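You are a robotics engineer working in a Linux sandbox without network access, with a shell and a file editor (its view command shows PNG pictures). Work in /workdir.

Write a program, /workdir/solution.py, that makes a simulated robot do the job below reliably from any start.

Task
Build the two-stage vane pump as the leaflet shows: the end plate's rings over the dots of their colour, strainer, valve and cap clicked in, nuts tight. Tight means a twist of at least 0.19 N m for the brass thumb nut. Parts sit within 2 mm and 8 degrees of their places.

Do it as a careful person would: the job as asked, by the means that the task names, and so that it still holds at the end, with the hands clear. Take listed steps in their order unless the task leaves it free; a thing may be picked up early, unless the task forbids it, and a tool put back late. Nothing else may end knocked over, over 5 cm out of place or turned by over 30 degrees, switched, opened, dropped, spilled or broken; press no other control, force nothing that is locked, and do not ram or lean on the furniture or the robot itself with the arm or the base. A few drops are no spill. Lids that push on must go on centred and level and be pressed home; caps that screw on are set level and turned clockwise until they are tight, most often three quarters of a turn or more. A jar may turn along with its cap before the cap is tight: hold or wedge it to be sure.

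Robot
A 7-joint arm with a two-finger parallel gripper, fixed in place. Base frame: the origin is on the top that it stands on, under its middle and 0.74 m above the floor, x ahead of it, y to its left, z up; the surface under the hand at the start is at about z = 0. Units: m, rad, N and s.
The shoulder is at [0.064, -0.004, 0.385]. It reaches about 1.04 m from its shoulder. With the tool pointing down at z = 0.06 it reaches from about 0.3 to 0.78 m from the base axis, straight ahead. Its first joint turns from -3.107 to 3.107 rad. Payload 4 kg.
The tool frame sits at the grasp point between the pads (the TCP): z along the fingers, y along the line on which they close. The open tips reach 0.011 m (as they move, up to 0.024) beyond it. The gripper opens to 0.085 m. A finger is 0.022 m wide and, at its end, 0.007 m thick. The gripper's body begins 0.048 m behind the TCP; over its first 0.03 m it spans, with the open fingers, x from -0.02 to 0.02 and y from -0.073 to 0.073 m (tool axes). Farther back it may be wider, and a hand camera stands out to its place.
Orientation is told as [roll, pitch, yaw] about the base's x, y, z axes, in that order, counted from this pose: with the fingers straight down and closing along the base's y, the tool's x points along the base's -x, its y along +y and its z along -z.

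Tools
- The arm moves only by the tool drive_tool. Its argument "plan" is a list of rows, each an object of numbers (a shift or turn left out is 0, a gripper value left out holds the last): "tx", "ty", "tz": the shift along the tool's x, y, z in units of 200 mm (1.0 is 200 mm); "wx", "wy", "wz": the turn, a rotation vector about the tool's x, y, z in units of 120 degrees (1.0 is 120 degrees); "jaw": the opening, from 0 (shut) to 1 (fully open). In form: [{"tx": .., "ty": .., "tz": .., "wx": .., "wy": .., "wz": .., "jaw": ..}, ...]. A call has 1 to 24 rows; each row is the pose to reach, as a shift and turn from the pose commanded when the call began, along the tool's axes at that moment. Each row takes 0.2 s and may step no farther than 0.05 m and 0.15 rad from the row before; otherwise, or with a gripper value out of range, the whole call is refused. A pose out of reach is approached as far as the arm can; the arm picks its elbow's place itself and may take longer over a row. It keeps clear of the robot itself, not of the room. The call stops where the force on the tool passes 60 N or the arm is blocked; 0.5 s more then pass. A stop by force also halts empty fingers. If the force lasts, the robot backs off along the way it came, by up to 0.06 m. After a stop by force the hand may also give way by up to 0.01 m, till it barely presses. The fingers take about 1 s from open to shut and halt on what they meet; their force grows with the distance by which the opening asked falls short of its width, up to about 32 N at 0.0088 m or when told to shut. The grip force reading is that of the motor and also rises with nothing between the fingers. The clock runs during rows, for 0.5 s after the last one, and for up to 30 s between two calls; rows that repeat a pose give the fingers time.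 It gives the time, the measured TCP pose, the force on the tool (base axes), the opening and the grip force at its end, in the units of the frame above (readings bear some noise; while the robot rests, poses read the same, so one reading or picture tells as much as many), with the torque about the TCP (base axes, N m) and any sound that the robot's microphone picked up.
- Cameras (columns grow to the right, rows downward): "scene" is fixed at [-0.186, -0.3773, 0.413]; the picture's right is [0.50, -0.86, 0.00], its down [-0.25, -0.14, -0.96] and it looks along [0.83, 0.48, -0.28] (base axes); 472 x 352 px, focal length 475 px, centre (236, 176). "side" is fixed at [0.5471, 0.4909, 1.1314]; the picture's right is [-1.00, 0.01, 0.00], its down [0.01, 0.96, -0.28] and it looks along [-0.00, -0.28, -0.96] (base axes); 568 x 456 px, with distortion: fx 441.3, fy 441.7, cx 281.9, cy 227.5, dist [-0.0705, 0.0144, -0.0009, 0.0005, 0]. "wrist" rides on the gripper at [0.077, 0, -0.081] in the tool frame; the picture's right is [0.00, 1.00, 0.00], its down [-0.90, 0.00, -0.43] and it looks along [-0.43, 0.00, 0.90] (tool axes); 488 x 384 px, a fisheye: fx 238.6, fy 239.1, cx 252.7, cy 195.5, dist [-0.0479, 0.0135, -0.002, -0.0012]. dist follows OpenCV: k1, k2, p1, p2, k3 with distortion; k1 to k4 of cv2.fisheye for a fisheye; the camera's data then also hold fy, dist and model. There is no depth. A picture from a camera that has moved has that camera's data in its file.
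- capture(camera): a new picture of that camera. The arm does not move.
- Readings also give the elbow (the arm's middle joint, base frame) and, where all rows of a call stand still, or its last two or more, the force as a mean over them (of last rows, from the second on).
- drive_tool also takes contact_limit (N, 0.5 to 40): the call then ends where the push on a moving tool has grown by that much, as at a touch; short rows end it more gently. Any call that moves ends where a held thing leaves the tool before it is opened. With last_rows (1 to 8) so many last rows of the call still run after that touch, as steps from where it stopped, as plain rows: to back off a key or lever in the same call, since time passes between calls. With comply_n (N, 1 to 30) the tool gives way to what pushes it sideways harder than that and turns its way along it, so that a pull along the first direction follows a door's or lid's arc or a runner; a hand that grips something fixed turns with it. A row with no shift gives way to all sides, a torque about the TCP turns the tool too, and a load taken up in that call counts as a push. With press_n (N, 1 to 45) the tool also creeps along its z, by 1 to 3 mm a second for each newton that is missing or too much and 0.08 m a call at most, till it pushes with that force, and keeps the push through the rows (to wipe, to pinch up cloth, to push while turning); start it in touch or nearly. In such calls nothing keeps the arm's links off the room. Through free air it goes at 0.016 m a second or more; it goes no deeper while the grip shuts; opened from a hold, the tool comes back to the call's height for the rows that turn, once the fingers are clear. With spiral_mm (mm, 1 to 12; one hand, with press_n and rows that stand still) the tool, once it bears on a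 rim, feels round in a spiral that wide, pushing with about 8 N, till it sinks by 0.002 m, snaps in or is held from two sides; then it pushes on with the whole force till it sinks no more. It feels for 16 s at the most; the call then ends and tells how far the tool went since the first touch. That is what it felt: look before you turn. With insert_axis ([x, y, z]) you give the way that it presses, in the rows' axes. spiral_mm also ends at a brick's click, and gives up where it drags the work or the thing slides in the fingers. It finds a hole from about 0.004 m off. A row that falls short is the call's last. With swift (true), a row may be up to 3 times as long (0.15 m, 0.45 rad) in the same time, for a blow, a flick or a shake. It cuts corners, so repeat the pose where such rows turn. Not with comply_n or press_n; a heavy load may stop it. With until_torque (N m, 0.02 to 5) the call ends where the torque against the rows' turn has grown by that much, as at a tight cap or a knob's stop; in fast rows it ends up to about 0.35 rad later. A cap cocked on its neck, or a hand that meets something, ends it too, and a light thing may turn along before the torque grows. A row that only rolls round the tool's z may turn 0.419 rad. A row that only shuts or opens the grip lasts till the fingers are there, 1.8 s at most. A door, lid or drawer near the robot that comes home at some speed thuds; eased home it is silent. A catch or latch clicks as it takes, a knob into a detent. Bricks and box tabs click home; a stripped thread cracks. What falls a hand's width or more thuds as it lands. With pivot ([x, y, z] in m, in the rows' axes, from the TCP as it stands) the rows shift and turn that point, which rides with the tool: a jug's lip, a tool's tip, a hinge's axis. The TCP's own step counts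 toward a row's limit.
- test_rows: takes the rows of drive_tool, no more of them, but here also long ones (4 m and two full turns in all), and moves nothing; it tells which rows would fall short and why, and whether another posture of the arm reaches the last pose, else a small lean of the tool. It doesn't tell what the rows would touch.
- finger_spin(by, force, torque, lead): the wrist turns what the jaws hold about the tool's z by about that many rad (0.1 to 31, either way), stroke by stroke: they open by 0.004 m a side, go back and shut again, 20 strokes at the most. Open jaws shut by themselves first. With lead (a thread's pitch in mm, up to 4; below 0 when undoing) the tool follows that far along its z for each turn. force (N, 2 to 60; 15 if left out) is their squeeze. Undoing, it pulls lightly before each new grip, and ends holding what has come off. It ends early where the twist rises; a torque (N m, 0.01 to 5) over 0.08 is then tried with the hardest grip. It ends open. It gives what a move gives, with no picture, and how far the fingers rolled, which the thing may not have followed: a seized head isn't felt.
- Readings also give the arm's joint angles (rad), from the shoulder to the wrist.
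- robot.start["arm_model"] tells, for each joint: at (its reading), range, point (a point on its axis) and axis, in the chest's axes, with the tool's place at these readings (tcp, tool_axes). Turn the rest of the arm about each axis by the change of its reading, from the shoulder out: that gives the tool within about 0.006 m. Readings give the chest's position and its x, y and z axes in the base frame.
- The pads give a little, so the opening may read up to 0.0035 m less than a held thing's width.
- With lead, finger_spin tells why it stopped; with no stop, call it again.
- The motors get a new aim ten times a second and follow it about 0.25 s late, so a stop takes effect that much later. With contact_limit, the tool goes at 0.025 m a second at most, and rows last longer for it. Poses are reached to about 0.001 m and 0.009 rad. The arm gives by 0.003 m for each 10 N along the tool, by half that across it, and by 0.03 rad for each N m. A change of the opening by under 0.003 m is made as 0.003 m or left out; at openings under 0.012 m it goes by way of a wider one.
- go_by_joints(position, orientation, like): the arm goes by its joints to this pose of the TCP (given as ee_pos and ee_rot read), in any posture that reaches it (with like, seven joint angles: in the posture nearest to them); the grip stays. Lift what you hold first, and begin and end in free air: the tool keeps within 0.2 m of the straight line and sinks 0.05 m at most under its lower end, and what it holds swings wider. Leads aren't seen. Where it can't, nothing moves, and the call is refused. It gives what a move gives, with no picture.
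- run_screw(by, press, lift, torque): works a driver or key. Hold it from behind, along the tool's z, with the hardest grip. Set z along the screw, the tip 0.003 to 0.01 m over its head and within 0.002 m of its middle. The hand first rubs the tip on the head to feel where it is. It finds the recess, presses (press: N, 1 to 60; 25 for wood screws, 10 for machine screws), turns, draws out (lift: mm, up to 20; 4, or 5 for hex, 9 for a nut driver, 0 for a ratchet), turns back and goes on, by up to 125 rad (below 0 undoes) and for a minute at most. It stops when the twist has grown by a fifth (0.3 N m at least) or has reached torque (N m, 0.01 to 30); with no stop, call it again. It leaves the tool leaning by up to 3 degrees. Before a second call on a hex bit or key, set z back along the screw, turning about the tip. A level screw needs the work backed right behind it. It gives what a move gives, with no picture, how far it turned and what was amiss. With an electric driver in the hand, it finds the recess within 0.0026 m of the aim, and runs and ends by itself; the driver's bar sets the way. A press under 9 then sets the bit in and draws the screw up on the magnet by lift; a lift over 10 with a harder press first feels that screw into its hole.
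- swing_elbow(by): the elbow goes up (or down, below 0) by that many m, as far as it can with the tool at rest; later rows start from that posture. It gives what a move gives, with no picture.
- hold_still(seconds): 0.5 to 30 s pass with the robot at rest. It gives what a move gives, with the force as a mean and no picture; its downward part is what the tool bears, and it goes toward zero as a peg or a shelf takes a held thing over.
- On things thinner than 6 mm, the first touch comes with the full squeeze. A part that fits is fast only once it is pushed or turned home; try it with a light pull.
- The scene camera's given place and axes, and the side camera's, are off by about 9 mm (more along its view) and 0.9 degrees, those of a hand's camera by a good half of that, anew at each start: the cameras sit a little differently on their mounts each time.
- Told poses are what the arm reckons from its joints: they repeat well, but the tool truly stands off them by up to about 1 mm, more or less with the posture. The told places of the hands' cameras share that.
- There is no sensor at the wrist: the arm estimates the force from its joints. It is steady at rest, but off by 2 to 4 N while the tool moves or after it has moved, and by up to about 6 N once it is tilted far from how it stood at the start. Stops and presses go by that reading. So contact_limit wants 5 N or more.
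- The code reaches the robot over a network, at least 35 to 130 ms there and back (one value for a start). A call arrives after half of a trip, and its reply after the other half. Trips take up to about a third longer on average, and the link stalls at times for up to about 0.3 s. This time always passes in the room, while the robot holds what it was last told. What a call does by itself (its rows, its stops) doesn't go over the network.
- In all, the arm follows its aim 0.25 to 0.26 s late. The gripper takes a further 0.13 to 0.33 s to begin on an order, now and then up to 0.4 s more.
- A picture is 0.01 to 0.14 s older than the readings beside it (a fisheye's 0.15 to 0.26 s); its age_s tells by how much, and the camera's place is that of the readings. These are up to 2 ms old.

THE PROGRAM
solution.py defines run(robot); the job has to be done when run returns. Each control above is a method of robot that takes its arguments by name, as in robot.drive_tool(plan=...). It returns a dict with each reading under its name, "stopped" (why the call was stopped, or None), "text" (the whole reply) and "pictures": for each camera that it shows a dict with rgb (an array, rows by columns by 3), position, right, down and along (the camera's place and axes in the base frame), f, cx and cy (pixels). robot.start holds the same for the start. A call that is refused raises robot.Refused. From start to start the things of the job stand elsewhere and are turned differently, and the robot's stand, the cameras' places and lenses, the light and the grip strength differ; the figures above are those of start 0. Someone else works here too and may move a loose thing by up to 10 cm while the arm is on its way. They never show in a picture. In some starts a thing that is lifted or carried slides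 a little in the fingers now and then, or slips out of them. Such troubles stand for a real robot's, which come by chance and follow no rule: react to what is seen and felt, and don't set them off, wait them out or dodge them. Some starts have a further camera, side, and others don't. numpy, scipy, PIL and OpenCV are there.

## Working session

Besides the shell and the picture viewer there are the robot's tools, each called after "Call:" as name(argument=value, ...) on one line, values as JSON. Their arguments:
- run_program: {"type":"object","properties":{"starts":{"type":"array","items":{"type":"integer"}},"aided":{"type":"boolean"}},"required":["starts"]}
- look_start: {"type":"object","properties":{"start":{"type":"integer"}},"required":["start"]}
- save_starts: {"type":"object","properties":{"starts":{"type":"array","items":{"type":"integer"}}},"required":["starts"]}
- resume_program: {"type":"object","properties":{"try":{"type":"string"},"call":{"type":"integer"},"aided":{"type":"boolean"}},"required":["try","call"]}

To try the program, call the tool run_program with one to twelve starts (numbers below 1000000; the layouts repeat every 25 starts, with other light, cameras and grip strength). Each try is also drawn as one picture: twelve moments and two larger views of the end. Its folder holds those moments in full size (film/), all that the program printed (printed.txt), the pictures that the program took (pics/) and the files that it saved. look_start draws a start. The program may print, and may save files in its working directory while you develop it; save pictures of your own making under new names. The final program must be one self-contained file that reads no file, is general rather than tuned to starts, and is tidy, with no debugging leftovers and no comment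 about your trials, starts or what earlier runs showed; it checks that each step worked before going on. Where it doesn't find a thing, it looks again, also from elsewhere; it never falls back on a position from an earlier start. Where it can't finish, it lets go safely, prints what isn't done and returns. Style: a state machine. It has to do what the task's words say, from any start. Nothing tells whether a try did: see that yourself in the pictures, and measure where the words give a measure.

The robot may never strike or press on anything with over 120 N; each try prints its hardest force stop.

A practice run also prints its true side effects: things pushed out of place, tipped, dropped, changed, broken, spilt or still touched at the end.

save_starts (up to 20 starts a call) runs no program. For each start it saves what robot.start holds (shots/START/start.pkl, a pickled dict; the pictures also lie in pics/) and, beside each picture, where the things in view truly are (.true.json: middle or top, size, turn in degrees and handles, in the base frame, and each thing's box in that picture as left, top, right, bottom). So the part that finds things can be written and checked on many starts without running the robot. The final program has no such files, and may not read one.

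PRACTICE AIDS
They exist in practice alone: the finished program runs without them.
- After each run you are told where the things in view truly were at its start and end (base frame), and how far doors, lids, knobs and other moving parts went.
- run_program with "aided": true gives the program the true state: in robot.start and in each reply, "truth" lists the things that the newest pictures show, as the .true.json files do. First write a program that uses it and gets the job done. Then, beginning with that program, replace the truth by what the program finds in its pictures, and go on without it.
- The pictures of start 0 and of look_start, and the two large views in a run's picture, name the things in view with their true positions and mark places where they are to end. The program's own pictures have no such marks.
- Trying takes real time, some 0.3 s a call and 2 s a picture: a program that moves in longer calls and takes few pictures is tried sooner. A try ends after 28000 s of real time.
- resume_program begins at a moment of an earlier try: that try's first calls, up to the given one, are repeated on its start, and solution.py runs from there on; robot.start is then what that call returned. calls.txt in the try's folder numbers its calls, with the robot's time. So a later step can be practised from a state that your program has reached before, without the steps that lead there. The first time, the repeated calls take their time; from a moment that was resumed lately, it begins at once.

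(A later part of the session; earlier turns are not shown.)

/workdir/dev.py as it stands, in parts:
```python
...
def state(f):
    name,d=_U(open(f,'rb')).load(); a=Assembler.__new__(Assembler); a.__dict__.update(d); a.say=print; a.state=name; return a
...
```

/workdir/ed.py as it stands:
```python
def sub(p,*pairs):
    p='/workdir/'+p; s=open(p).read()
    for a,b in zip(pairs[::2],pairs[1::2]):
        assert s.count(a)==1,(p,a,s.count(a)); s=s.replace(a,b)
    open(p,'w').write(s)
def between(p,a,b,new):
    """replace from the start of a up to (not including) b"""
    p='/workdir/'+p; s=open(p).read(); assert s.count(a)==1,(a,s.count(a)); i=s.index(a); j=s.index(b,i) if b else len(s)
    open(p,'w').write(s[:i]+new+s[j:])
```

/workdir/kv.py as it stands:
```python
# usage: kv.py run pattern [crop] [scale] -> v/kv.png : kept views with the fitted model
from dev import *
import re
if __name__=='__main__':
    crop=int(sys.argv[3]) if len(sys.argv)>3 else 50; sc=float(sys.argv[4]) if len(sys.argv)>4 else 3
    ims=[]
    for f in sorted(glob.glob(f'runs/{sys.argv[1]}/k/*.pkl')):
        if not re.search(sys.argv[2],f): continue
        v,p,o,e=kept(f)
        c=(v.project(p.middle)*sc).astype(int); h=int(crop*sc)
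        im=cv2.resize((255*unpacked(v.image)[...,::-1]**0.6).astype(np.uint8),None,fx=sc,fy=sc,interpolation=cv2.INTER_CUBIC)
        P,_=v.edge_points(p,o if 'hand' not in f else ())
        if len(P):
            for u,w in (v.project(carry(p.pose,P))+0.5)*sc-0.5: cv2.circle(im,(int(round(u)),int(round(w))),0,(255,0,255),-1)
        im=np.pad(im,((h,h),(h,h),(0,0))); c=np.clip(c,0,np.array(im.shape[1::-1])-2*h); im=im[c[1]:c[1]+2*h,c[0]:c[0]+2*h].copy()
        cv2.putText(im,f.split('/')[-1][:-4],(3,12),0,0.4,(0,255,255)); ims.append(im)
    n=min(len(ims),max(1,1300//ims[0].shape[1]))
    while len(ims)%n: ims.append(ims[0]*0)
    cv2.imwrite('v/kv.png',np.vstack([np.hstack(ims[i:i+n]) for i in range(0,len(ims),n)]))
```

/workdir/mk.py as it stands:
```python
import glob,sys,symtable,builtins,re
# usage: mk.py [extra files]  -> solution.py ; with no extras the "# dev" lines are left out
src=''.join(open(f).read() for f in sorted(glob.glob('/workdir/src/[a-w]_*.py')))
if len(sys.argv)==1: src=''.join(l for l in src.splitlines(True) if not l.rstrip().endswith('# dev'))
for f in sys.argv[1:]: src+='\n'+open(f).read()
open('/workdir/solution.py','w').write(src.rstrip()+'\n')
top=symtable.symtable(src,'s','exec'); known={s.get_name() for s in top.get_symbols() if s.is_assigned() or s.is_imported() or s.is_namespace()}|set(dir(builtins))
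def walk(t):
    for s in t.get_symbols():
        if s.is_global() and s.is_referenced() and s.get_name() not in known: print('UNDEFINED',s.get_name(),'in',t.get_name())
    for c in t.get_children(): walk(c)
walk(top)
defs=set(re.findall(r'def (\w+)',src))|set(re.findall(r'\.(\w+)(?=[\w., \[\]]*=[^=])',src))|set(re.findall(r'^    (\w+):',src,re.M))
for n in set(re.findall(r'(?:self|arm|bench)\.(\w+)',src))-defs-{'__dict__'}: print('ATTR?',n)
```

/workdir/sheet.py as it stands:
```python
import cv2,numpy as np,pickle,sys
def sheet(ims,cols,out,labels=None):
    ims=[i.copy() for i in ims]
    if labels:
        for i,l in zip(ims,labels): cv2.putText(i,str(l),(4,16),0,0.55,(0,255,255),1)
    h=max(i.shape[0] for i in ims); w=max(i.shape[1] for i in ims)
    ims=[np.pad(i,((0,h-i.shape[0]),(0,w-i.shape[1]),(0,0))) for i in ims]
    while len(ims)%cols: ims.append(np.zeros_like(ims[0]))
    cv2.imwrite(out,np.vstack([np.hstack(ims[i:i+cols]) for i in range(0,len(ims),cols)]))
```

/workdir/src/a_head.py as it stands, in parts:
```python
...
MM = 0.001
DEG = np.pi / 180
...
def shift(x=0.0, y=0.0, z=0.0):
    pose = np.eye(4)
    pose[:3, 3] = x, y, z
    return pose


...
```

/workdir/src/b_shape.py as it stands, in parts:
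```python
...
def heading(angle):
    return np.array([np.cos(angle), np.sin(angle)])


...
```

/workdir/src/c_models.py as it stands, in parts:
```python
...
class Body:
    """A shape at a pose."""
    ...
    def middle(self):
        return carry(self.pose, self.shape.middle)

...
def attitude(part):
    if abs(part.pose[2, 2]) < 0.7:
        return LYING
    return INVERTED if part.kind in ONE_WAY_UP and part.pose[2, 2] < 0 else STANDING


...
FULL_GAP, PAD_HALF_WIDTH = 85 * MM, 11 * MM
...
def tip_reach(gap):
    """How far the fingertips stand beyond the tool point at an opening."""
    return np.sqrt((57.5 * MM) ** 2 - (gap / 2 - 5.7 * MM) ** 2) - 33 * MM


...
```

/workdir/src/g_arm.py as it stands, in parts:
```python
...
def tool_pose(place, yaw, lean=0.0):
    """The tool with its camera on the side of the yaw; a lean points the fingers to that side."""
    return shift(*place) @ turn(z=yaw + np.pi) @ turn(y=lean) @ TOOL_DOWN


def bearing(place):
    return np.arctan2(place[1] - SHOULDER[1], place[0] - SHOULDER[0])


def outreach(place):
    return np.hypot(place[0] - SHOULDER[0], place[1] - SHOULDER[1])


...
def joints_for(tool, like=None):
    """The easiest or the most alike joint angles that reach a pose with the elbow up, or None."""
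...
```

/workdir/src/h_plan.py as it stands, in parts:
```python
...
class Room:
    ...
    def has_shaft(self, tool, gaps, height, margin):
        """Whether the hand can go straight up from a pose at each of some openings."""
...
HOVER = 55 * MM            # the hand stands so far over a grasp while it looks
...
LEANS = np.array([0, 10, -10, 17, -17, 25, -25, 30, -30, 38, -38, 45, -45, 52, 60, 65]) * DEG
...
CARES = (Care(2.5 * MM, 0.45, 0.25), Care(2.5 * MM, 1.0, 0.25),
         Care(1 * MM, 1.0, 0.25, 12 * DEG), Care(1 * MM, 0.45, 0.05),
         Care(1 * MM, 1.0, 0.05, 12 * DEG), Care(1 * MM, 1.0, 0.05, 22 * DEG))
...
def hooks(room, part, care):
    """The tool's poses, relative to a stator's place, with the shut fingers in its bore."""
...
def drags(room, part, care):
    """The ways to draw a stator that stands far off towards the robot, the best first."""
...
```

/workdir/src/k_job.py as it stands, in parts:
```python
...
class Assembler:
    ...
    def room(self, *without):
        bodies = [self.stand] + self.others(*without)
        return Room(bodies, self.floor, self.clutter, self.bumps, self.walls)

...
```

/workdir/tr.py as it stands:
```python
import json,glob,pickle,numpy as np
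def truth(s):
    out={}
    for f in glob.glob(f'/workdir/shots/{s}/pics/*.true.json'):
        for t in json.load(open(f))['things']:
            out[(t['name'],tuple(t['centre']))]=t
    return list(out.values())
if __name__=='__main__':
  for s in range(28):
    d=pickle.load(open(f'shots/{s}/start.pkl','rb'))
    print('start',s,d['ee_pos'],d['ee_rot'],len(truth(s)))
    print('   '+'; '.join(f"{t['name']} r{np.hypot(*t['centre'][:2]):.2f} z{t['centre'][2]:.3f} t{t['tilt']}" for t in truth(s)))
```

```bash
cd /workdir && cat src/g_arm.py; grep -n "short stator" runs/048_start101/log.txt | head -12 | cut -c1-200
```

```text
# ---------------------------------------------------------------------------------------------
# The arm
# ---------------------------------------------------------------------------------------------

SHOULDER = np.array([0.06, 0.0, 0.385])
UPPER_ARM, FOREARM, WRIST_TO_TOOL = 0.4208, 0.3143, 0.3095
JOINT_LOW = np.array([-2.9, -2.1, -3.0, 0.22, -2.96, -1.98, -2.96])
JOINT_HIGH = np.array([2.9, 2.1, 3.0, 2.48, 2.96, 1.98, 2.96])
WRIST_SPARE = np.array([0.1, 0.04, 0.12])   # plans keep so far inside the last three joints' limits
STIFFNESS = 3.3 / MM    # N/m, against a push from below
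SPLAY = 0.65            # such a push moves the tool outwards by this times its give and outreach
CARRY_PACE = 11 * MM    # in a row
TOOL_DOWN = turn(y=np.pi)


def tool_pose(place, yaw, lean=0.0):
    """The tool with its camera on the side of the yaw; a lean points the fingers to that side."""
    return shift(*place) @ turn(z=yaw + np.pi) @ turn(y=lean) @ TOOL_DOWN


def bearing(place):
    return np.arctan2(place[1] - SHOULDER[1], place[0] - SHOULDER[0])


def outreach(place):
    return np.hypot(place[0] - SHOULDER[0], place[1] - SHOULDER[1])


def around_shoulder(angle, distance, height):
    return np.append(SHOULDER[:2] + distance * heading(angle), height)


def joints_for(tool, like=None):
    """The easiest or the most alike joint angles that reach a pose with the elbow up, or None."""
    wrist = carry(tool, -WRIST_TO_TOOL * UP) - SHOULDER
    bend = (wrist @ wrist - UPPER_ARM ** 2 - FOREARM ** 2) / (2 * UPPER_ARM * FOREARM)
    if abs(bend) > 1:
        return None
    swing, elbow = np.arctan2(wrist[1], wrist[0]), np.arccos(bend)
    lift = (np.arctan2(np.hypot(*wrist[:2]), wrist[2])
            - np.arctan2(FOREARM * np.sin(elbow), UPPER_ARM + FOREARM * bend))
    rest = inverse(turn(z=swing) @ turn(y=lift + elbow)) @ tool @ turn(z=np.pi)
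    roll, pitch = np.arctan2(rest[1, 2], rest[0, 2]), np.arccos(np.clip(rest[2, 2], -1, 1))
    spin = yaw_of(turn(y=-pitch) @ turn(z=-roll) @ rest)
    choices = [np.array([swing, lift, 0, elbow, wrap(flip - roll), side * pitch, wrap(flip - spin)])
               for flip, side in ((0, 1), (np.pi, -1))]
    choices = [q for q in choices if np.all(q > JOINT_LOW) and np.all(q < JOINT_HIGH)]
    cost = strain if like is None else lambda q: np.abs(q - like).sum()
    return min(choices, key=cost, default=None)


def strain(joints):
    """How far the wrist is twisted from its easiest posture."""
    return abs(joints[4]) + 0.5 * abs(joints[6])


def arm_at(joints):
    """The elbow's place, the wrist's place and the tool's pose at some joint angles."""
    elbow = (shift(*SHOULDER) @ turn(z=joints[0]) @ turn(y=joints[1]) @ turn(z=-joints[2])
             @ shift(z=UPPER_ARM))
    wrist = elbow @ turn(y=joints[3]) @ turn(z=-joints[4]) @ shift(z=FOREARM)
    tool = wrist @ turn(y=joints[5]) @ turn(z=np.pi - joints[6]) @ shift(z=WRIST_TO_TOOL)
    return place_of(elbow), place_of(wrist), tool


def strays(first, last):
    """Whether the tool swings wide or low while the joints go evenly between two postures."""
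    path = np.array([place_of(arm_at(joints)[2]) for joints in np.linspace(first, last, 9)])
    line = np.linspace(path[0], path[-1], 20)
    return cKDTree(line).query(path)[0].max() > 0.15 or path[:, 2].min() < line[:, 2].min() - 0.035


def is_bent(*angles):
    """Whether a joint keeps well to one side of zero."""
    return min(angles) > 0.15 or max(angles) < -0.15


def wrings(first, last):
    """Whether the forearm rolls far between two postures while the wrist straightens."""
    return abs(first[4] - last[4]) > 0.8 and not is_bent(first[5], last[5])


def between(start, end, pace=40 * MM):
    """Poses along the straight line after a start up to an end, at most a pace apart."""
    way, angles = place_of(end) - place_of(start), turn_of(inverse(start) @ end)
    count = int(max(1, np.ceil(np.linalg.norm(way) / pace),
                    np.ceil(np.linalg.norm(angles) / min(0.13, 10 * pace))))
    return [shift(*way * k / count) @ start @ turn(*angles * k / count)
            for k in range(1, count + 1)]


class Stop(NamedTuple):
    """A pose of the tool, and the posture that the arm has there."""
    pose: np.ndarray
    joints: np.ndarray


def is_straight(first, last):
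    """Whether the move between two stops is better made on a line than by the joints."""
    return (apart(first.pose, last.pose) < 0.25 and angle_between(first.pose, last.pose) < 0.12
            and np.abs(first.joints - last.joints).max() < 1.5)


class Arm:
    """The robot's controls in terms of poses; aim is the pose that it was last told."""

    def __init__(self, robot):
        self.robot, self.heard = robot, ""
        self.note(robot.start)
        self.aim = self.tool
        tool = shift(*robot.start["ee_pos"])
        axes = np.array(robot.start["arm_model"]["tool_axes"]).T
        tool[:3, :3] = Rotation.from_matrix(axes).as_matrix()
        self.camera = Camera(robot.start["pictures"]["wrist"], tool)

    def note(self, reply):
        self.reply = reply
        self.tool = shift(*reply["ee_pos"])
        self.tool[:3, :3] = Rotation.from_euler("xyz", reply["ee_rot"]).as_matrix()
        self.tool = self.tool @ TOOL_DOWN
        self.gap = reply["finger_gap"]
        self.force = np.array(reply["ft_force"])
        self.joints = np.array(reply["joint angles"])
        self.heard += "".join(line for line in reply["text"].splitlines() if "heard" in line)

    @property
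    def stop(self):
        return Stop(self.aim, self.joints)

    def has_heard_snap(self):
        return "snap" in self.heard or "click" in self.heard

    def drive(self, poses, gap=None, **options):
        """Runs through poses; returns whether it got through without a stop."""
        for first in range(0, len(poses), 24):
            rows = []
            for pose in poses[first:first + 24]:
                step = inverse(self.aim) @ pose
                numbers = np.concatenate([place_of(step) / 0.2, turn_of(step) / (120 * DEG)])
                rows.append(dict(zip(("tx", "ty", "tz", "wx", "wy", "wz"), numbers.tolist())))
                if gap is not None:
                    rows[-1]["jaw"] = float(np.clip(gap / FULL_GAP, 0, 1))
            self.note(self.robot.drive_tool(plan=rows, **options))
            if self.reply["stopped"]:
                self.aim = self.tool
                return False
            self.aim = pose
        return True

    def line(self, pose, pace=40 * MM, gap=None, **options):
        return self.drive(between(self.aim, pose, pace), gap, **options)

    def settle(self, pose, within):
        """Goes gently to a pose, unless it touches, and makes up for the joints' friction."""
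        if not self.line(pose, pace=5 * MM, contact_limit=15):
            return False
        for _ in range(4):
            miss = inverse(self.tool) @ pose
            if (np.linalg.norm((place_of(pose) - place_of(self.tool))[:2]) < within
                    and np.linalg.norm(turn_of(miss)) < 0.008):
                break
            self.line(self.aim @ nudge(0.7 * np.concatenate([place_of(miss), turn_of(miss)])))
        self.aim = pose
        return True

    def lift(self, height, pace=40 * MM):
        """Goes straight up into free air, where the tool stands at its aim again."""
        free = self.line(shift(z=height) @ self.aim, pace)
        if apart(self.aim, self.tool) > 1.5 * MM:
            self.aim = self.tool
        return free

    def press(self, force, sink=0.0, spiral=None):
        """Pushes straight down on what is to sink by so much, and eases off again.

        With a spiral's width, it feels round for a hole.
        """
        place, give = place_of(self.tool), force / STIFFNESS
        slant = 0.0 if spiral else SPLAY * outreach(place) * give / (give + max(sink, 0))
        way = np.append(-slant * heading(bearing(place)), -1)
        axis = way @ self.aim[:3, :3] / np.linalg.norm(way)
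        options = dict(spiral_mm=spiral / MM) if spiral else {}
        if self.drive([self.aim] * 5, press_n=force, insert_axis=axis.tolist(), **options):
            origin = self.tool if spiral else self.aim
            crept = origin[2, 3] - self.tool[2, 3] + max(self.force[2], 0) / STIFFNESS
            self.aim = shift(*crept * way) @ origin
        self.pressed = self.reply  # dev
        self.line(shift(z=1 * MM) @ self.tool)

    def grip(self, gap):
        self.drive([self.aim], gap)

    def spin(self, **options):
        """Turns what the jaws hold; returns whether that ended at the torque asked for."""
        self.note(self.robot.finger_spin(**options))
        self.aim = self.tool
        return "twist" in self.reply["text"]

    def by_joints(self, pose, joints, halvings=3):
        """Swings the joints evenly to a posture, in shorter legs if the whole one is too wide."""
        if not (halvings and (strays(self.joints, joints) or wrings(self.joints, joints))):
            angles = Rotation.from_matrix((pose @ inverse(TOOL_DOWN))[:3, :3]).as_euler("xyz")
            with contextlib.suppress(self.robot.Refused):
                self.note(self.robot.go_by_joints(position=place_of(pose).tolist(),
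                                                  orientation=angles.tolist(),
                                                  like=joints.tolist()))
                self.aim = self.tool if self.reply["stopped"] else pose
                return not self.reply["stopped"]
            print('   refused', halvings, self.joints, joints, file=LOG)  # dev
        if not halvings:
            return self.line(pose)
        middle = (self.joints + joints) / 2
        return (self.by_joints(arm_at(middle)[2], middle, halvings - 1)
                and self.by_joints(pose, joints, halvings - 1))

    def glide(self, pose, joints):
        """Takes the tool along the way that it would go by the joints, but at the carrying pace."""
        tools = [arm_at(posture)[2] for posture in np.linspace(self.joints, joints, 200)]
        error, path = place_of(self.aim) - place_of(tools[0]), [self.aim]
        for share, tool in zip(np.linspace(1, 0, len(tools)), tools):
            tool = shift(*share * error) @ tool
            is_due = apart(tool, path[-1]) > CARRY_PACE or angle_between(tool, path[-1]) > 0.07
            if is_due or not share:
                path.append(tool)
        return self.drive(path[1:]) and apart(self.tool, pose) < 5 * MM

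    def go(self, stop, loaded):
        """One leg of a route.  A load goes slowly, unless the wrist is nearly straight."""
        pose, joints = stop
        if is_straight(self.stop, stop):
            return self.line(pose, CARRY_PACE if loaded else 40 * MM)
        if loaded and abs(self.joints[2]) < 0.2 and is_bent(self.joints[5], joints[5]):
            done = self.glide(pose, joints); print('   glide', done, self.joints - joints, angle_between(self.tool, pose), file=LEGS)  # dev
            return done  # dev
            return self.glide(pose, joints)
        return self.by_joints(pose, joints)

    def look(self):
        self.drive([self.aim] * 2)
        picture = self.robot.capture(camera="wrist")["pictures"]["wrist"]
        return View(self.camera, picture, self.gap)

130:choose [255 442s real 834 cpu 152] short stator
131:make_room [255 442s real 862 cpu 168] short stator
132:drag [255 442s real 863 cpu 170] short stator
134:   [258 465s] hover short stator sup 0.76 n 261 merit 0.72 [-0.  -0.1 -0. ] [ 0.   0.  -0.2] 
137:   [268 482s] hover short stator sup 0.11 n 258 merit 0.00 [ 1.3 -1.  -0. ] [-0.  -0.   5.8] 
139:   [277 502s] hover short stator sup 0.09 n 1071 merit 0.00 [ 1.6 -0.2  0. ] [-0.  -0.   1.7] 
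140:   [277 502s] TROUBLE the short stator isn't where it was 
141:recover [277 502s real 886 cpu 171] short stator
142:survey [280 506s real 887 cpu 171] short stator
144:choose [320 566s real 1004 cpu 212] short stator
145:make_room [320 566s real 1015 cpu 217] short stator
146:   [320 566s] TROUBLE the short stator can't be grasped 
```

```bash
cd /workdir && export OMP_NUM_THREADS=1 OPENBLAS_NUM_THREADS=1; python3 - <<'E'
from ed import *
between('src/h_plan.py','def hooks(','def drags(','''def hooks(room, part, care):
    """The tool's poses, relative to a stator's place, with the shut fingers in its bore.

    The farther the hand has to lean to get there, the less deep the fingers dip.
    """
    bore = shift(*part.middle[:2], part.bottom)
    low_corner = shift(PAD_HALF_WIDTH, 0, -tip_reach(0.0))
    for angle in np.array([0, 20, -20, 40, -40]) * DEG:
        yaw = bearing(part.middle) + angle
        for lean in LEANS[LEANS >= 0]:
            depth = 13 * MM / max(1, np.tan(lean) ** 1.3)
            outwards = depth * np.tan(lean) - 12 * MM
            place = np.append(outwards * heading(yaw), part.shape.height - depth)
            hook = tool_pose(place, yaw, lean) @ low_corner
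            if room.has_shaft(bore @ hook, (0.0,), HOVER, care.margin):
                yield hook
                break


''')
E
cat > t82.py <<'E'
from dev import *
a=state('runs/048_start101/st/320.pkl'); print(a.state,a.troubles)
p=[b for b in a.things if b.kind=='short stator'][0]; print(p.middle,outreach(p.middle))
for extra in (0,0.01,0.02,0.025,0.03,0.035):
    q=Body(p.kind,shift(*extra*heading(bearing(p.middle)))@p.pose); room=a.room(p)
    d=next(drags(room,q,CARES[0]),None)
    print(round(outreach(q.middle),3),d and (np.degrees(np.arccos(-d.hook[2,2])).round(),d.way,joints_for(shift(*q.middle[:2],q.bottom)@d.hook)))
E
python3 t82.py; sed -n 128,146p runs/048_start101/log.txt | cut -c1-160; grep -n "" runs/048_start101/calls.txt | sed -n 256,270p | cut -c1-120
```

```text
recover 2
[0.95 0.38 0.01] 0.9651047205247628
0.965 (np.float64(52.0), array([-0.19, -0.08,  0.  ]), array([ 0.41,  1.67,  0.  ,  0.29, -0.  ,  0.27,  0.  ]))
0.975 (np.float64(60.0), array([-0.19, -0.08,  0.  ]), array([ 0.41,  1.66,  0.  ,  0.43, -0.  , -0.  ,  0.  ]))
0.985 (np.float64(60.0), array([-0.19, -0.08,  0.  ]), array([ 0.41,  1.72,  0.  ,  0.28,  0.  ,  0.09, -0.  ]))
0.99 (np.float64(65.0), array([-0.17, -0.07,  0.  ]), array([ 0.41,  1.74,  0.  ,  0.33, -0.  , -0.06,  0.  ]))
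0.995 (np.float64(65.0), array([-0.17, -0.07,  0.  ]), array([ 0.41,  1.78,  0.  ,  0.24,  0.  , -0.01, -0.  ]))
1.0 None
   [255 442s] seat short rotor sup 0.69 n 147 merit 0.36 [ 0.2 -0.7 -1.4] [-0.  -0.   0.5] 
tick_off [255 442s real 834 cpu 152] short rotor
choose [255 442s real 834 cpu 152] short stator
make_room [255 442s real 862 cpu 168] short stator
drag [255 442s real 863 cpu 170] short stator
   [258 465s] shown 1.00 1
   [258 465s] hover short stator sup 0.76 n 261 merit 0.72 [-0.  -0.1 -0. ] [ 0.   0.  -0.2] 
   [263 478s] drawn None [ 0.6 -0.5  1. ]
   [268 482s] shown 0.99 1
   [268 482s] hover short stator sup 0.11 n 258 merit 0.00 [ 1.3 -1.  -0. ] [-0.  -0.   5.8] 
   [277 502s] shown 0.99 4
   [277 502s] hover short stator sup 0.09 n 1071 merit 0.00 [ 1.6 -0.2  0. ] [-0.  -0.   1.7] 
   [277 502s] TROUBLE the short stator isn't where it was 
recover [277 502s real 886 cpu 171] short stator
survey [280 506s real 887 cpu 171] short stator
   [320 566s] surveyed 13 missing [] ['cap 0.28 standing']
choose [320 566s real 1004 cpu 212] short stator
make_room [320 566s real 1015 cpu 217] short stator
   [320 566s] TROUBLE the short stator can't be grasped 
256:256 464.3 s go_by_joints
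257:257 465.2 s drive_tool
258:258 465.3 s capture
259:259 467.4 s drive_tool
260:260 469.6 s drive_tool
261:261 471.2 s drive_tool
262:262 476.5 s drive_tool
263:263 477.5 s drive_tool
264:264 478.4 s drive_tool
265:265 479.3 s drive_tool
266:266 481.5 s drive_tool
267:267 482.4 s drive_tool
268:268 482.5 s capture
269:269 488.2 s go_by_joints
270:270 489.2 s drive_tool
```

```bash
cd /workdir && python3 mk.py x_tab.py x_dev.py; cat > resume.json <<'E'
["048_start101",320,"a.troubles=1; a.robot.limit=a.robot.n+60; import builtins; _h=hooks\ndef H(room,part,care,_h=_h):\n    global LEANS\n    keep=LEANS; LEANS=LEANS[LEANS>62*DEG]; out=list(_h(room,part,care)); LEANS=keep; return out\nglobals()['hooks']=H","choose"]
E
```

```text
ATTR? astype
```

Call:
resume_program(try="048_start101", call=320)

```text
start 101: the program ran to its end; ended at 689 s after 61 calls; force stops 0; side effects: none; picture: runs/049_start101/film.png
truly, at the start (base frame, m): tall stator middle [0.64, 0.544, 0.015], turned 0.0 degrees; tall rotor middle [0.631, 0.126, 0.015], turned 123.0 degrees; middle plate middle [0.37, 0.07, 0.016], turned -141.0 degrees; short stator middle [0.851, 0.354, 0.009], turned 108.0 degrees; short rotor middle [0.511, 0.35, 0.009], turned -31.0 degrees; short vane middle [0.582, 0.07, 0.009], turned -165.0 degrees; end plate middle [0.427, 0.001, 0.017], turned -141.0 degrees; steel spacer middle [0.427, 0.288, 0.008], turned -58.0 degrees; steel spacer middle [0.569, 0.145, 0.008], turned 97.0 degrees; inlet strainer middle [0.48, -0.118, 0.009], turned -126.0 degrees; exhaust valve middle [0.21, 0.004, 0.009], turned -160.0 degrees; shaft cap middle [0.541, 0.199, 0.017], turned -78.0 degrees; brass thumb nut middle [0.298, -0.094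, 0.007], turned -60.0 degrees; brass thumb nut middle [0.266, -0.034, 0.007], turned -113.0 degrees; valve holder middle [0.311, 0.127, 0.006], turned -135.0 degrees; vane holder middle [0.652, 0.358, 0.007], turned -152.0 degrees
truly, at the end (base frame, m): tall stator middle [0.488, 0.205, 0.053], turned 45.0 degrees; tall rotor middle [0.486, 0.207, 0.053], turned -135.0 degrees; middle plate middle [0.488, 0.205, 0.072], turned -135.0 degrees; short stator middle [0.83, 0.335, 0.009], turned 111.0 degrees; short rotor middle [0.486, 0.207, 0.085], turned 45.0 degrees; short vane middle [0.582, 0.07, 0.009], turned -165.0 degrees; short vane middle [0.704, 0.32, 0.009], turned -123.0 degrees; end plate middle [0.427, 0.001, 0.017], turned -141.0 degrees; steel spacer middle [0.427, 0.288, 0.008], turned -58.0 degrees; steel spacer middle [0.569, 0.145, 0.008], turned 97.0 degrees; inlet strainer middle [0.48, -0.118, 0.009], turned -126.0 degrees; exhaust valve middle [0.21, 0.004, 0.009], turned -160.0 degrees; shaft cap middle [0.541, 0.199, 0.017], turned -78.0 degrees; brass thumb nut middle [0.298, -0.094, 0.007], turned -60.0 degrees; brass thumb nut middle [0.266, -0.034, 0.007], turned -113.0 degrees; plate rest middle [0.398, 0.036, 0.006], turned -141.0 degrees
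drag: the short stator isn't where it was
survey: call limit
EXC SystemError: call limit
```

```bash
cd /workdir && cat runs/049_start101/log.txt | cut -c1-200 | head -30; export OMP_NUM_THREADS=1; python3 kv.py 049_start101 'hover' 90 2; sed -n 318,345p runs/049_start101/calls.txt
```

```text
choose [320 566s real 133 cpu 1] short stator
make_room [320 566s real 156 cpu 23] short stator
drag [320 566s real 157 cpu 25] short stator
   [324 600s] shown 0.99 1
   [324 600s] hover short stator sup 0.86 n 289 merit 0.76 [0.5 0.2 0. ] [ 0.   0.  -0.1] 
   [329 613s] drawn None [-0.6 -3.7  2.2]
   [334 618s] shown 1.00 1
   [334 618s] hover short stator sup 0.16 n 297 merit 0.06 [-4.4 -1.5 -0. ] [ 0.   0.  -1.2] 
   [344 636s] shown 1.00 4
   [344 636s] hover short stator sup 0.13 n 1130 merit 0.05 [-1.7 -2.9 -0. ] [ 0.   0.  -0.1] 
   [344 636s] TROUBLE the short stator isn't where it was stops so far: 1
recover [344 636s real 181 cpu 28] short stator
survey [347 640s real 182 cpu 28] short stator
Traceback (most recent call last):
  File "solution.py", line 1955, in run
    state = state()
  File "solution.py", line 2133, in survey
    views += self.look_along(0.11)
             ~~~~~~~~~~~~~~~^^^^^^
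  File "solution.py", line 2050, in look_along
    for view in self.look_at(target, 0.29, bearing(target), **options)]
                ~~~~~~~~~~~~^^^^^^^^^^^^^^^^^^^^^^^^^^^^^^^^^^^^^^^^^^
  File "solution.py", line 2032, in look_at
    and strain(joints_for(tool)) < 2.6 and self.gets_to(tool)):
                                           ~~~~~~~~~~~~^^^^^^
  File "solution.py", line 2017, in gets_to
    if route and not all(arm.go(stop, bool(load)) for stop in route):
                     ~~~^^^^^^^^^^^^^^^^^^^^^^^^^^^^^^^^^^^^^^^^^^^^
  File "solution.py", line 2017, in <genexpr>
    if route and not all(arm.go(stop, bool(load)) for stop in route):
318 564.6 s go_by_joints
319 565.5 s drive_tool
320 565.6 s capture
321 594.5 s go_by_joints
322 598.8 s go_by_joints
323 599.8 s drive_tool
324 599.8 s capture
325 602.0 s drive_tool
326 604.2 s drive_tool
327 605.7 s drive_tool
328 611.1 s drive_tool
329 613.2 s drive_tool
330 614.2 s drive_tool
331 615.1 s drive_tool
332 617.1 s drive_tool
333 618.0 s drive_tool
334 618.1 s capture
335 619.5 s drive_tool
336 624.9 s go_by_joints
337 625.9 s drive_tool
338 625.9 s capture
339 630.0 s go_by_joints
340 630.9 s drive_tool
341 631.0 s capture
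342 635.2 s go_by_joints
343 636.1 s drive_tool
344 636.2 s capture
345 637.9 s drive_tool
```

View /workdir/v/kv.png

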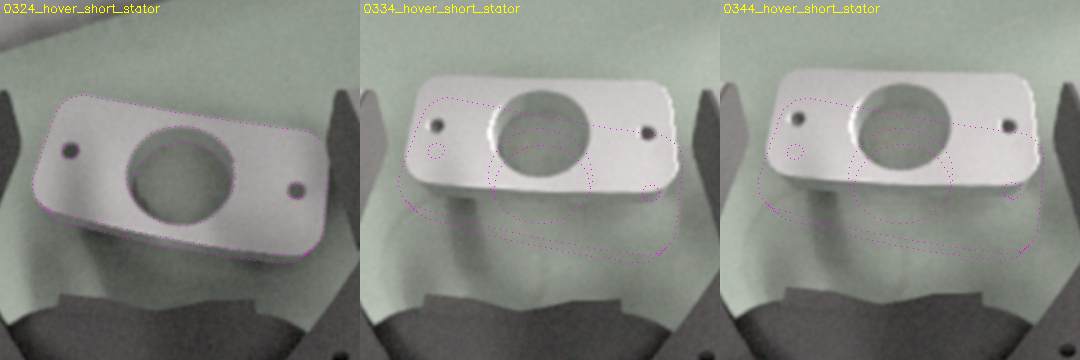

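```bash
cd /workdir && cat > resume.json <<'E'
["048_start101",320,"a.troubles=1; a.robot.limit=a.robot.n+75","choose"]
E
```

```text
(no output)
```

Call:
resume_program(try="048_start101", call=320)

```text
start 101: the program ran to its end; ended at 745 s after 76 calls; force stops 0; side effects: none; picture: runs/050_start101/film.png
truly, at the start (base frame, m): tall stator middle [0.64, 0.544, 0.015], turned 0.0 degrees; tall rotor middle [0.631, 0.126, 0.015], turned 123.0 degrees; middle plate middle [0.37, 0.07, 0.016], turned -141.0 degrees; short stator middle [0.851, 0.354, 0.009], turned 108.0 degrees; short rotor middle [0.511, 0.35, 0.009], turned -31.0 degrees; short vane middle [0.582, 0.07, 0.009], turned -165.0 degrees; end plate middle [0.427, 0.001, 0.017], turned -141.0 degrees; steel spacer middle [0.427, 0.288, 0.008], turned -58.0 degrees; steel spacer middle [0.569, 0.145, 0.008], turned 97.0 degrees; inlet strainer middle [0.48, -0.118, 0.009], turned -126.0 degrees; exhaust valve middle [0.21, 0.004, 0.009], turned -160.0 degrees; shaft cap middle [0.541, 0.199, 0.017], turned -78.0 degrees; brass thumb nut middle [0.298, -0.094, 0.007], turned -60.0 degrees; brass thumb nut middle [0.266, -0.034, 0.007], turned -113.0 degrees; valve holder middle [0.311, 0.127, 0.006], turned -135.0 degrees; vane holder middle [0.652, 0.358, 0.007], turned -152.0 degrees
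truly, at the end (base frame, m): tall stator middle [0.488, 0.205, 0.053], turned 45.0 degrees; middle plate middle [0.488, 0.205, 0.072], turned -135.0 degrees; short stator middle [0.488, 0.205, 0.085], turned -135.0 degrees; short rotor middle [0.486, 0.207, 0.085], turned 45.0 degrees; short vane middle [0.582, 0.07, 0.009], turned -165.0 degrees; short vane middle [0.475, 0.375, 0.009], turned -126.0 degrees; end plate middle [0.427, 0.001, 0.017], turned -141.0 degrees; steel spacer middle [0.427, 0.288, 0.008], turned -58.0 degrees; steel spacer middle [0.569, 0.145, 0.008], turned 97.0 degrees; inlet strainer middle [0.48, -0.118, 0.009], turned -126.0 degrees; exhaust valve middle [0.21, 0.004, 0.009], turned -160.0 degrees; shaft cap middle [0.541, 0.199, 0.017], turned -78.0 degrees; brass thumb nut middle [0.298, -0.094, 0.007], turned -60.0 degrees; brass thumb nut middle [0.266, -0.034, 0.007], turned -113.0 degrees; valve holder middle [0.311, 0.127, 0.006], turned -135.0 degrees; plate rest middle [0.398, 0.036, 0.006], turned -141.0 degrees
check: call limit
EXC SystemError: call limit
```

```bash
cd /workdir && rm resume.json; grep -v "^  File\|^    \|^Trace" runs/050_start101/log.txt | cut -c1-170 | head -36; grep -h -A4 "drawn" runs/04[0-8]*/log.txt | grep hover | cut -c1-120 | head -30
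```

```text
choose [320 566s real 0 cpu 1] short stator
make_room [320 566s real 19 cpu 20] short stator
drag [320 566s real 20 cpu 21] short stator
   [324 595s] shown 0.97 1
   [324 595s] hover short stator sup 0.85 n 293 merit 0.78 [0.3 0.1 0. ] [ 0.  0. -0.] 
   [329 611s] drawn None [ 1.  -1.5  2.2]
   [334 616s] shown 0.99 1
   [334 616s] hover short stator sup 0.78 n 294 merit 0.72 [-2.9  0.4 -0. ] [-0.  -0.  11.2] 
choose [334 616s real 38 cpu 22] short stator
make_room [334 616s real 41 cpu 26] short stator
approach [334 616s real 93 cpu 77] short stator
   [334 616s] plan short vane hold [ 8.   -0.   25.91] up [-0.  0. -1.] False 0.013
   [339 656s] shown 1.00 1
   [339 656s] hover short vane sup 0.69 n 78 merit 0.41 [-0.   0.2  0. ] [ 0.   0.  -9.8] 
grasp [339 656s real 101 cpu 78] short stator
   [343 661s] gripped 4.9/4.9 36.5 [ 7.84 -0.   26.12] [0.8 0.  0.6]
bring [345 664s real 103 cpu 78] short stator
   [349 671s] hand short vane sup 0.66 n 42  [-0.6  0.3 -0.5] [-0.  -0.3  0. ] 
set_down [349 671s real 107 cpu 78] short stator
   [351 674s] set down 0.47776766984963415 [-0.4 -0.2 -0.6]
choose [353 676s real 109 cpu 78] short stator
drag [353 676s real 110 cpu 79] short stator
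   [357 683s] shown 0.85 1
   [357 683s] hover short stator sup 0.81 n 250 merit 0.74 [-0.4  0.  -0. ] [-0. -0.  0.] 
   [364 696s] drawn None [ 1.8  1.  -0.7]
   [369 701s] shown 1.00 1
   [369 701s] hover short stator sup 0.78 n 296 merit 0.71 [-2.4  0.4  0. ] [-0.  -0.   0.3] 
choose [369 701s real 121 cpu 80] short stator
approach [369 701s real 122 cpu 82] short stator
   [369 701s] plan short stator hold [-0.    0.   21.95] up [ 0. -0. -1.] True 0.072
   [373 710s] shown 1.00 1
   [373 710s] hover short stator sup 0.72 n 273 merit 0.64 [-0.  -0.1 -0. ] [ 0.  0. -0.] 
grasp [373 710s real 125 cpu 82] short stator
   [376 715s] gripped 54.0/53.8 38.2 [ 0.15  0.   21.68] [1.1 0.3 1.2]
bring [378 718s real 128 cpu 82] short stator
   [384 729s] hand short stator sup 0.68 n 249  [0.3 0.5 0.4] [-0.  -0.4  0.1] 
   [221 403s] hover short stator sup 0.80 n 257 merit 0.76 [-1.2 -1.5 -0. ] [ 0.  -0.   5.3] 
   [219 388s] hover short stator sup 0.81 n 295 merit 0.71 [-1.   2.8 -0. ] [-0.  -0.  -9.7] 
   [281 487s] hover short stator sup 0.73 n 266 merit 0.69 [-3.8  2.4 -0. ] [ 0.  0. -9.] 
   [293 506s] hover short stator sup 0.79 n 295 merit 0.71 [-1.4  3.7  0. ] [ 0.   0.  -2.2] 
   [222 429s] hover short stator sup 0.74 n 265 merit 0.68 [-0.9 -1.2  0. ] [-0. -0. -2.] 
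   [97 191s] hover tall stator sup 0.81 n 261 merit 0.72 [-3.1 -0.3 -0. ] [ 0.   0.  -2.8] 
   [225 426s] hover short stator sup 0.76 n 265 merit 0.72 [-2.5 -0.7  0. ] [ 0.  -0.   8.3] 
   [220 417s] hover short stator sup 0.74 n 266 merit 0.68 [-6.6  0.2 -0. ] [-0.   0.   1.6] 
   [341 642s] hover short stator sup 0.82 n 254 merit 0.77 [-0.2  0.9  0. ] [ 0.  -0.   1.7] 
   [240 462s] hover short stator sup 0.73 n 266 merit 0.67 [-3.3  0.4  0. ] [-0.   0.  -5.6] 
   [227 410s] hover short stator sup 0.81 n 250 merit 0.76 [-1.7  0.5  0. ] [ 0.  -0.   5.2] 
   [232 431s] hover short stator sup 0.84 n 297 merit 0.73 [-1.2  2.2  0. ] [ 0.   0.  -7.1] 
   [155 298s] hover tall stator sup 0.86 n 245 merit 0.77 [-1.5  1.9 -0. ] [-0.   0.   3.5] 
   [250 461s] hover short stator sup 0.74 n 261 merit 0.68 [-2.8  3.3  0. ] [ 0.  -0.   5.6] 
   [315 611s] hover short stator sup 0.75 n 265 merit 0.71 [-2.7  1.1 -0. ] [ 0.  -0.  -7.9] 
   [327 632s] hover short stator sup 0.74 n 295 merit 0.65 [-0.6  2.3 -0. ] [ 0.  -0.  -3.1] 
   [239 456s] hover short stator sup 0.75 n 265 merit 0.69 [-3.6  0.4 -0. ] [ 0. -0. -6.] 
   [229 426s] hover short stator sup 0.82 n 258 merit 0.78 [-1.9 -1.8  0. ] [ 0.  -0.  10.1] 
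   [214 420s] hover short stator sup 0.74 n 266 merit 0.67 [-2.6  1.2  0. ] [-0.   0.  -0.1] 
   [237 436s] hover short stator sup 0.81 n 255 merit 0.75 [-0.5  1.8 -0. ] [-0.  -0.   3.1] 
   [281 534s] hover short stator sup 0.64 n 298 merit 0.58 [-2.3  1.9  0. ] [-0.  0. -4.] 
   [233 432s] hover short stator sup 0.81 n 254 merit 0.76 [-1.3 -1.6 -0. ] [ 0.  -0.   5.1] 
   [246 471s] hover short stator sup 0.81 n 266 merit 0.75 [-4.6  0.5  0. ] [-0.   0.  -5.2] 
   [268 482s] hover short stator sup 0.11 n 258 merit 0.00 [ 1.3 -1.  -0. ] [-0.  -0.   5.8] 
   [277 502s] hover short stator sup 0.09 n 1071 merit 0.00 [ 1.6 -0.2  0. ] [-0.  -0.   1.7] 
   [226 425s] hover short stator sup 0.78 n 296 merit 0.69 [-0.2  3.   0. ] [-0.   0.  -6.9] 
   [97 184s] hover tall stator sup 0.71 n 304 merit 0.63 [-0.3  4.3  0. ] [ 0.  -0.   2.4] 
   [92 187s] hover tall stator sup 0.73 n 261 merit 0.65 [-1.9  1.4  0. ] [-0.   0.  -8.2] 
```

```bash
cd /workdir && export OMP_NUM_THREADS=1 OPENBLAS_NUM_THREADS=1; grep -h TROUBLE runs/04[0-8]*/log.txt | sed 's/.*TROUBLE //; s/ stops so far.*//; s/the \(tall\|short\) /the /; s/ *$//' | sed -E 's/(rotor|stator|vane|middle plate|end plate|cap|valve|strainer|spacer|nut)/X/' | cut -c1-60 | sort | uniq -c | sort -nr | head -20; cat > t83.py <<'E'
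from dev import *
import re
for lg in sorted(glob.glob('runs/04[0-8]*/log.txt')):
    run=lg.split('/')[1]; L=open(lg).read().split('\n')
    for i,l in enumerate(L):
        m=re.search(r"\[(\d+) .*TROUBLE the (.*) isn't where it was|\[(\d+) .*TROUBLE the fingers haven't got the ([a-z ]*[a-z])",l)
        if not m: continue
        n=int(m[1] or m[3]); kind=(m[2] or m[4]).replace(' stops so far','')
        nxt=next((x for x in L[i:] if x.startswith('choose')),None)
        if not nxt: continue
        n2=int(re.search(r'\[(\d+)',nxt)[1])
        try: a=state(f'runs/{run}/st/{n}.pkl'); b=state(f'runs/{run}/st/{n2}.pkl')
        except Exception as e: print(run,e); continue
        old=[x for x in a.things if x.kind==kind]; new=[x for x in b.things if x.kind==kind]
        new=[x for x in new if all(np.linalg.norm(x.middle-o.middle)>0.01 for o in old if o is not a.part)]
        if a.part and new: print(run,kind,'r %.3f -> %.3f moved %.0f'%(outreach(a.part.middle),outreach(new[0].middle),1e3*np.linalg.norm(new[0].middle-a.part.middle)),attitude(a.part)[:3],attitude(new[0])[:3])
        else: print(run,kind,'lost')
E
python3 t83.py 2>&1 | head -60
```

```text
     17 the X isn't where it was
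     15 the X can't be grasped
     12 the fingers haven't got the X
     12 the X doesn't go in
     11 the arm was stopped on its way heard: thud | stopped in row 
     11 the X didn't come up stopped in row 3: the held thing left t
      7 the X isn't to be seen
      5 the arm was stopped on its way stopped in row 5: the held th
      4 there is no free way
      3 the arm was stopped on its way stopped: the held thing left 
      3 the X doesn't get tight fingers rolled: 12.566 | strokes: 5
      2 the hand met something stopped in row 3: the force on the to
      2 the arm was stopped on its way stopped in row 1: the held th
      1 the hand met something stopped in row 5: the force on the to
      1 the fingers have lost the X fingers rolled: 6.283 | strokes:
      1 the arm was stopped on its way stopped in row 6: the held th
      1 the arm was stopped on its way stopped in row 4: the held th
      1 the arm was stopped on its way stopped in row 21: the held t
      1 the arm was stopped on its way stopped in row 15: the held t
      1 the X isn't in its place
040_start39 nut r 0.658 -> 0.740 moved 94 sta sta
040_start40 strainer r 0.498 -> 0.500 moved 8 lyi lyi
040_start41 strainer r 0.464 -> 0.466 moved 9 lyi lyi
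040_start41 strainer r 0.463 -> 0.559 moved 98 sta sta
040_start49 tall stator r 0.651 -> 0.635 moved 63 sta sta
040_start53 spacer r 0.433 -> 0.396 moved 62 sta sta
040_start71 strainer r 0.248 -> 0.310 moved 95 lyi lyi
042_start58 tall vane r 0.497 -> 0.664 moved 253 sta sta
042_start58 short vane r 0.498 -> 0.498 moved 1 sta sta
042_start58 short vane r 0.498 -> 0.498 moved 1 sta sta
042_start58 short vane r 0.498 -> 0.498 moved 1 sta sta
042_start60 short rotor r 0.909 -> 1.000 moved 91 sta sta
042_start61 tall rotor r 0.600 -> 0.544 moved 78 sta sta
042_start62 end plate r 0.451 -> 0.467 moved 19 sta sta
044_start69 tall rotor r 0.621 -> 0.578 moved 96 sta sta
044_start70 tall stator r 0.819 -> 0.863 moved 61 sta sta
046_start77 short vane r 0.485 -> 0.496 moved 12 lyi lyi
046_start77 strainer r 0.489 -> 0.454 moved 52 sta sta
046_start80 spacer r 0.192 -> 0.166 moved 60 sta sta
046_start82 cap r 0.331 -> 0.355 moved 89 sta sta
046_start83 short rotor r 0.888 -> 0.787 moved 101 sta sta
047_start85 tall stator r 0.530 -> 0.584 moved 55 sta sta
047_start88 short stator r 0.745 -> 0.804 moved 79 sta sta
047_start90 short rotor r 0.867 -> 0.818 moved 58 sta sta
048_start101 short stator r 0.752 -> 0.965 moved 215 sta sta
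048_start97 valve r 0.519 -> 0.464 moved 56 sta lyi
048_start98 short vane r 0.947 -> 0.946 moved 4 sta sta
048_start98 valve r 0.544 -> 0.545 moved 6 lyi lyi
048_start99 strainer r 0.534 -> 0.591 moved 71 lyi lyi
```

```bash
cd /workdir && python3 mk.py x_tab.py x_dev.py; ls resume.json 2>/dev/null
```

```text
ATTR? astype
```

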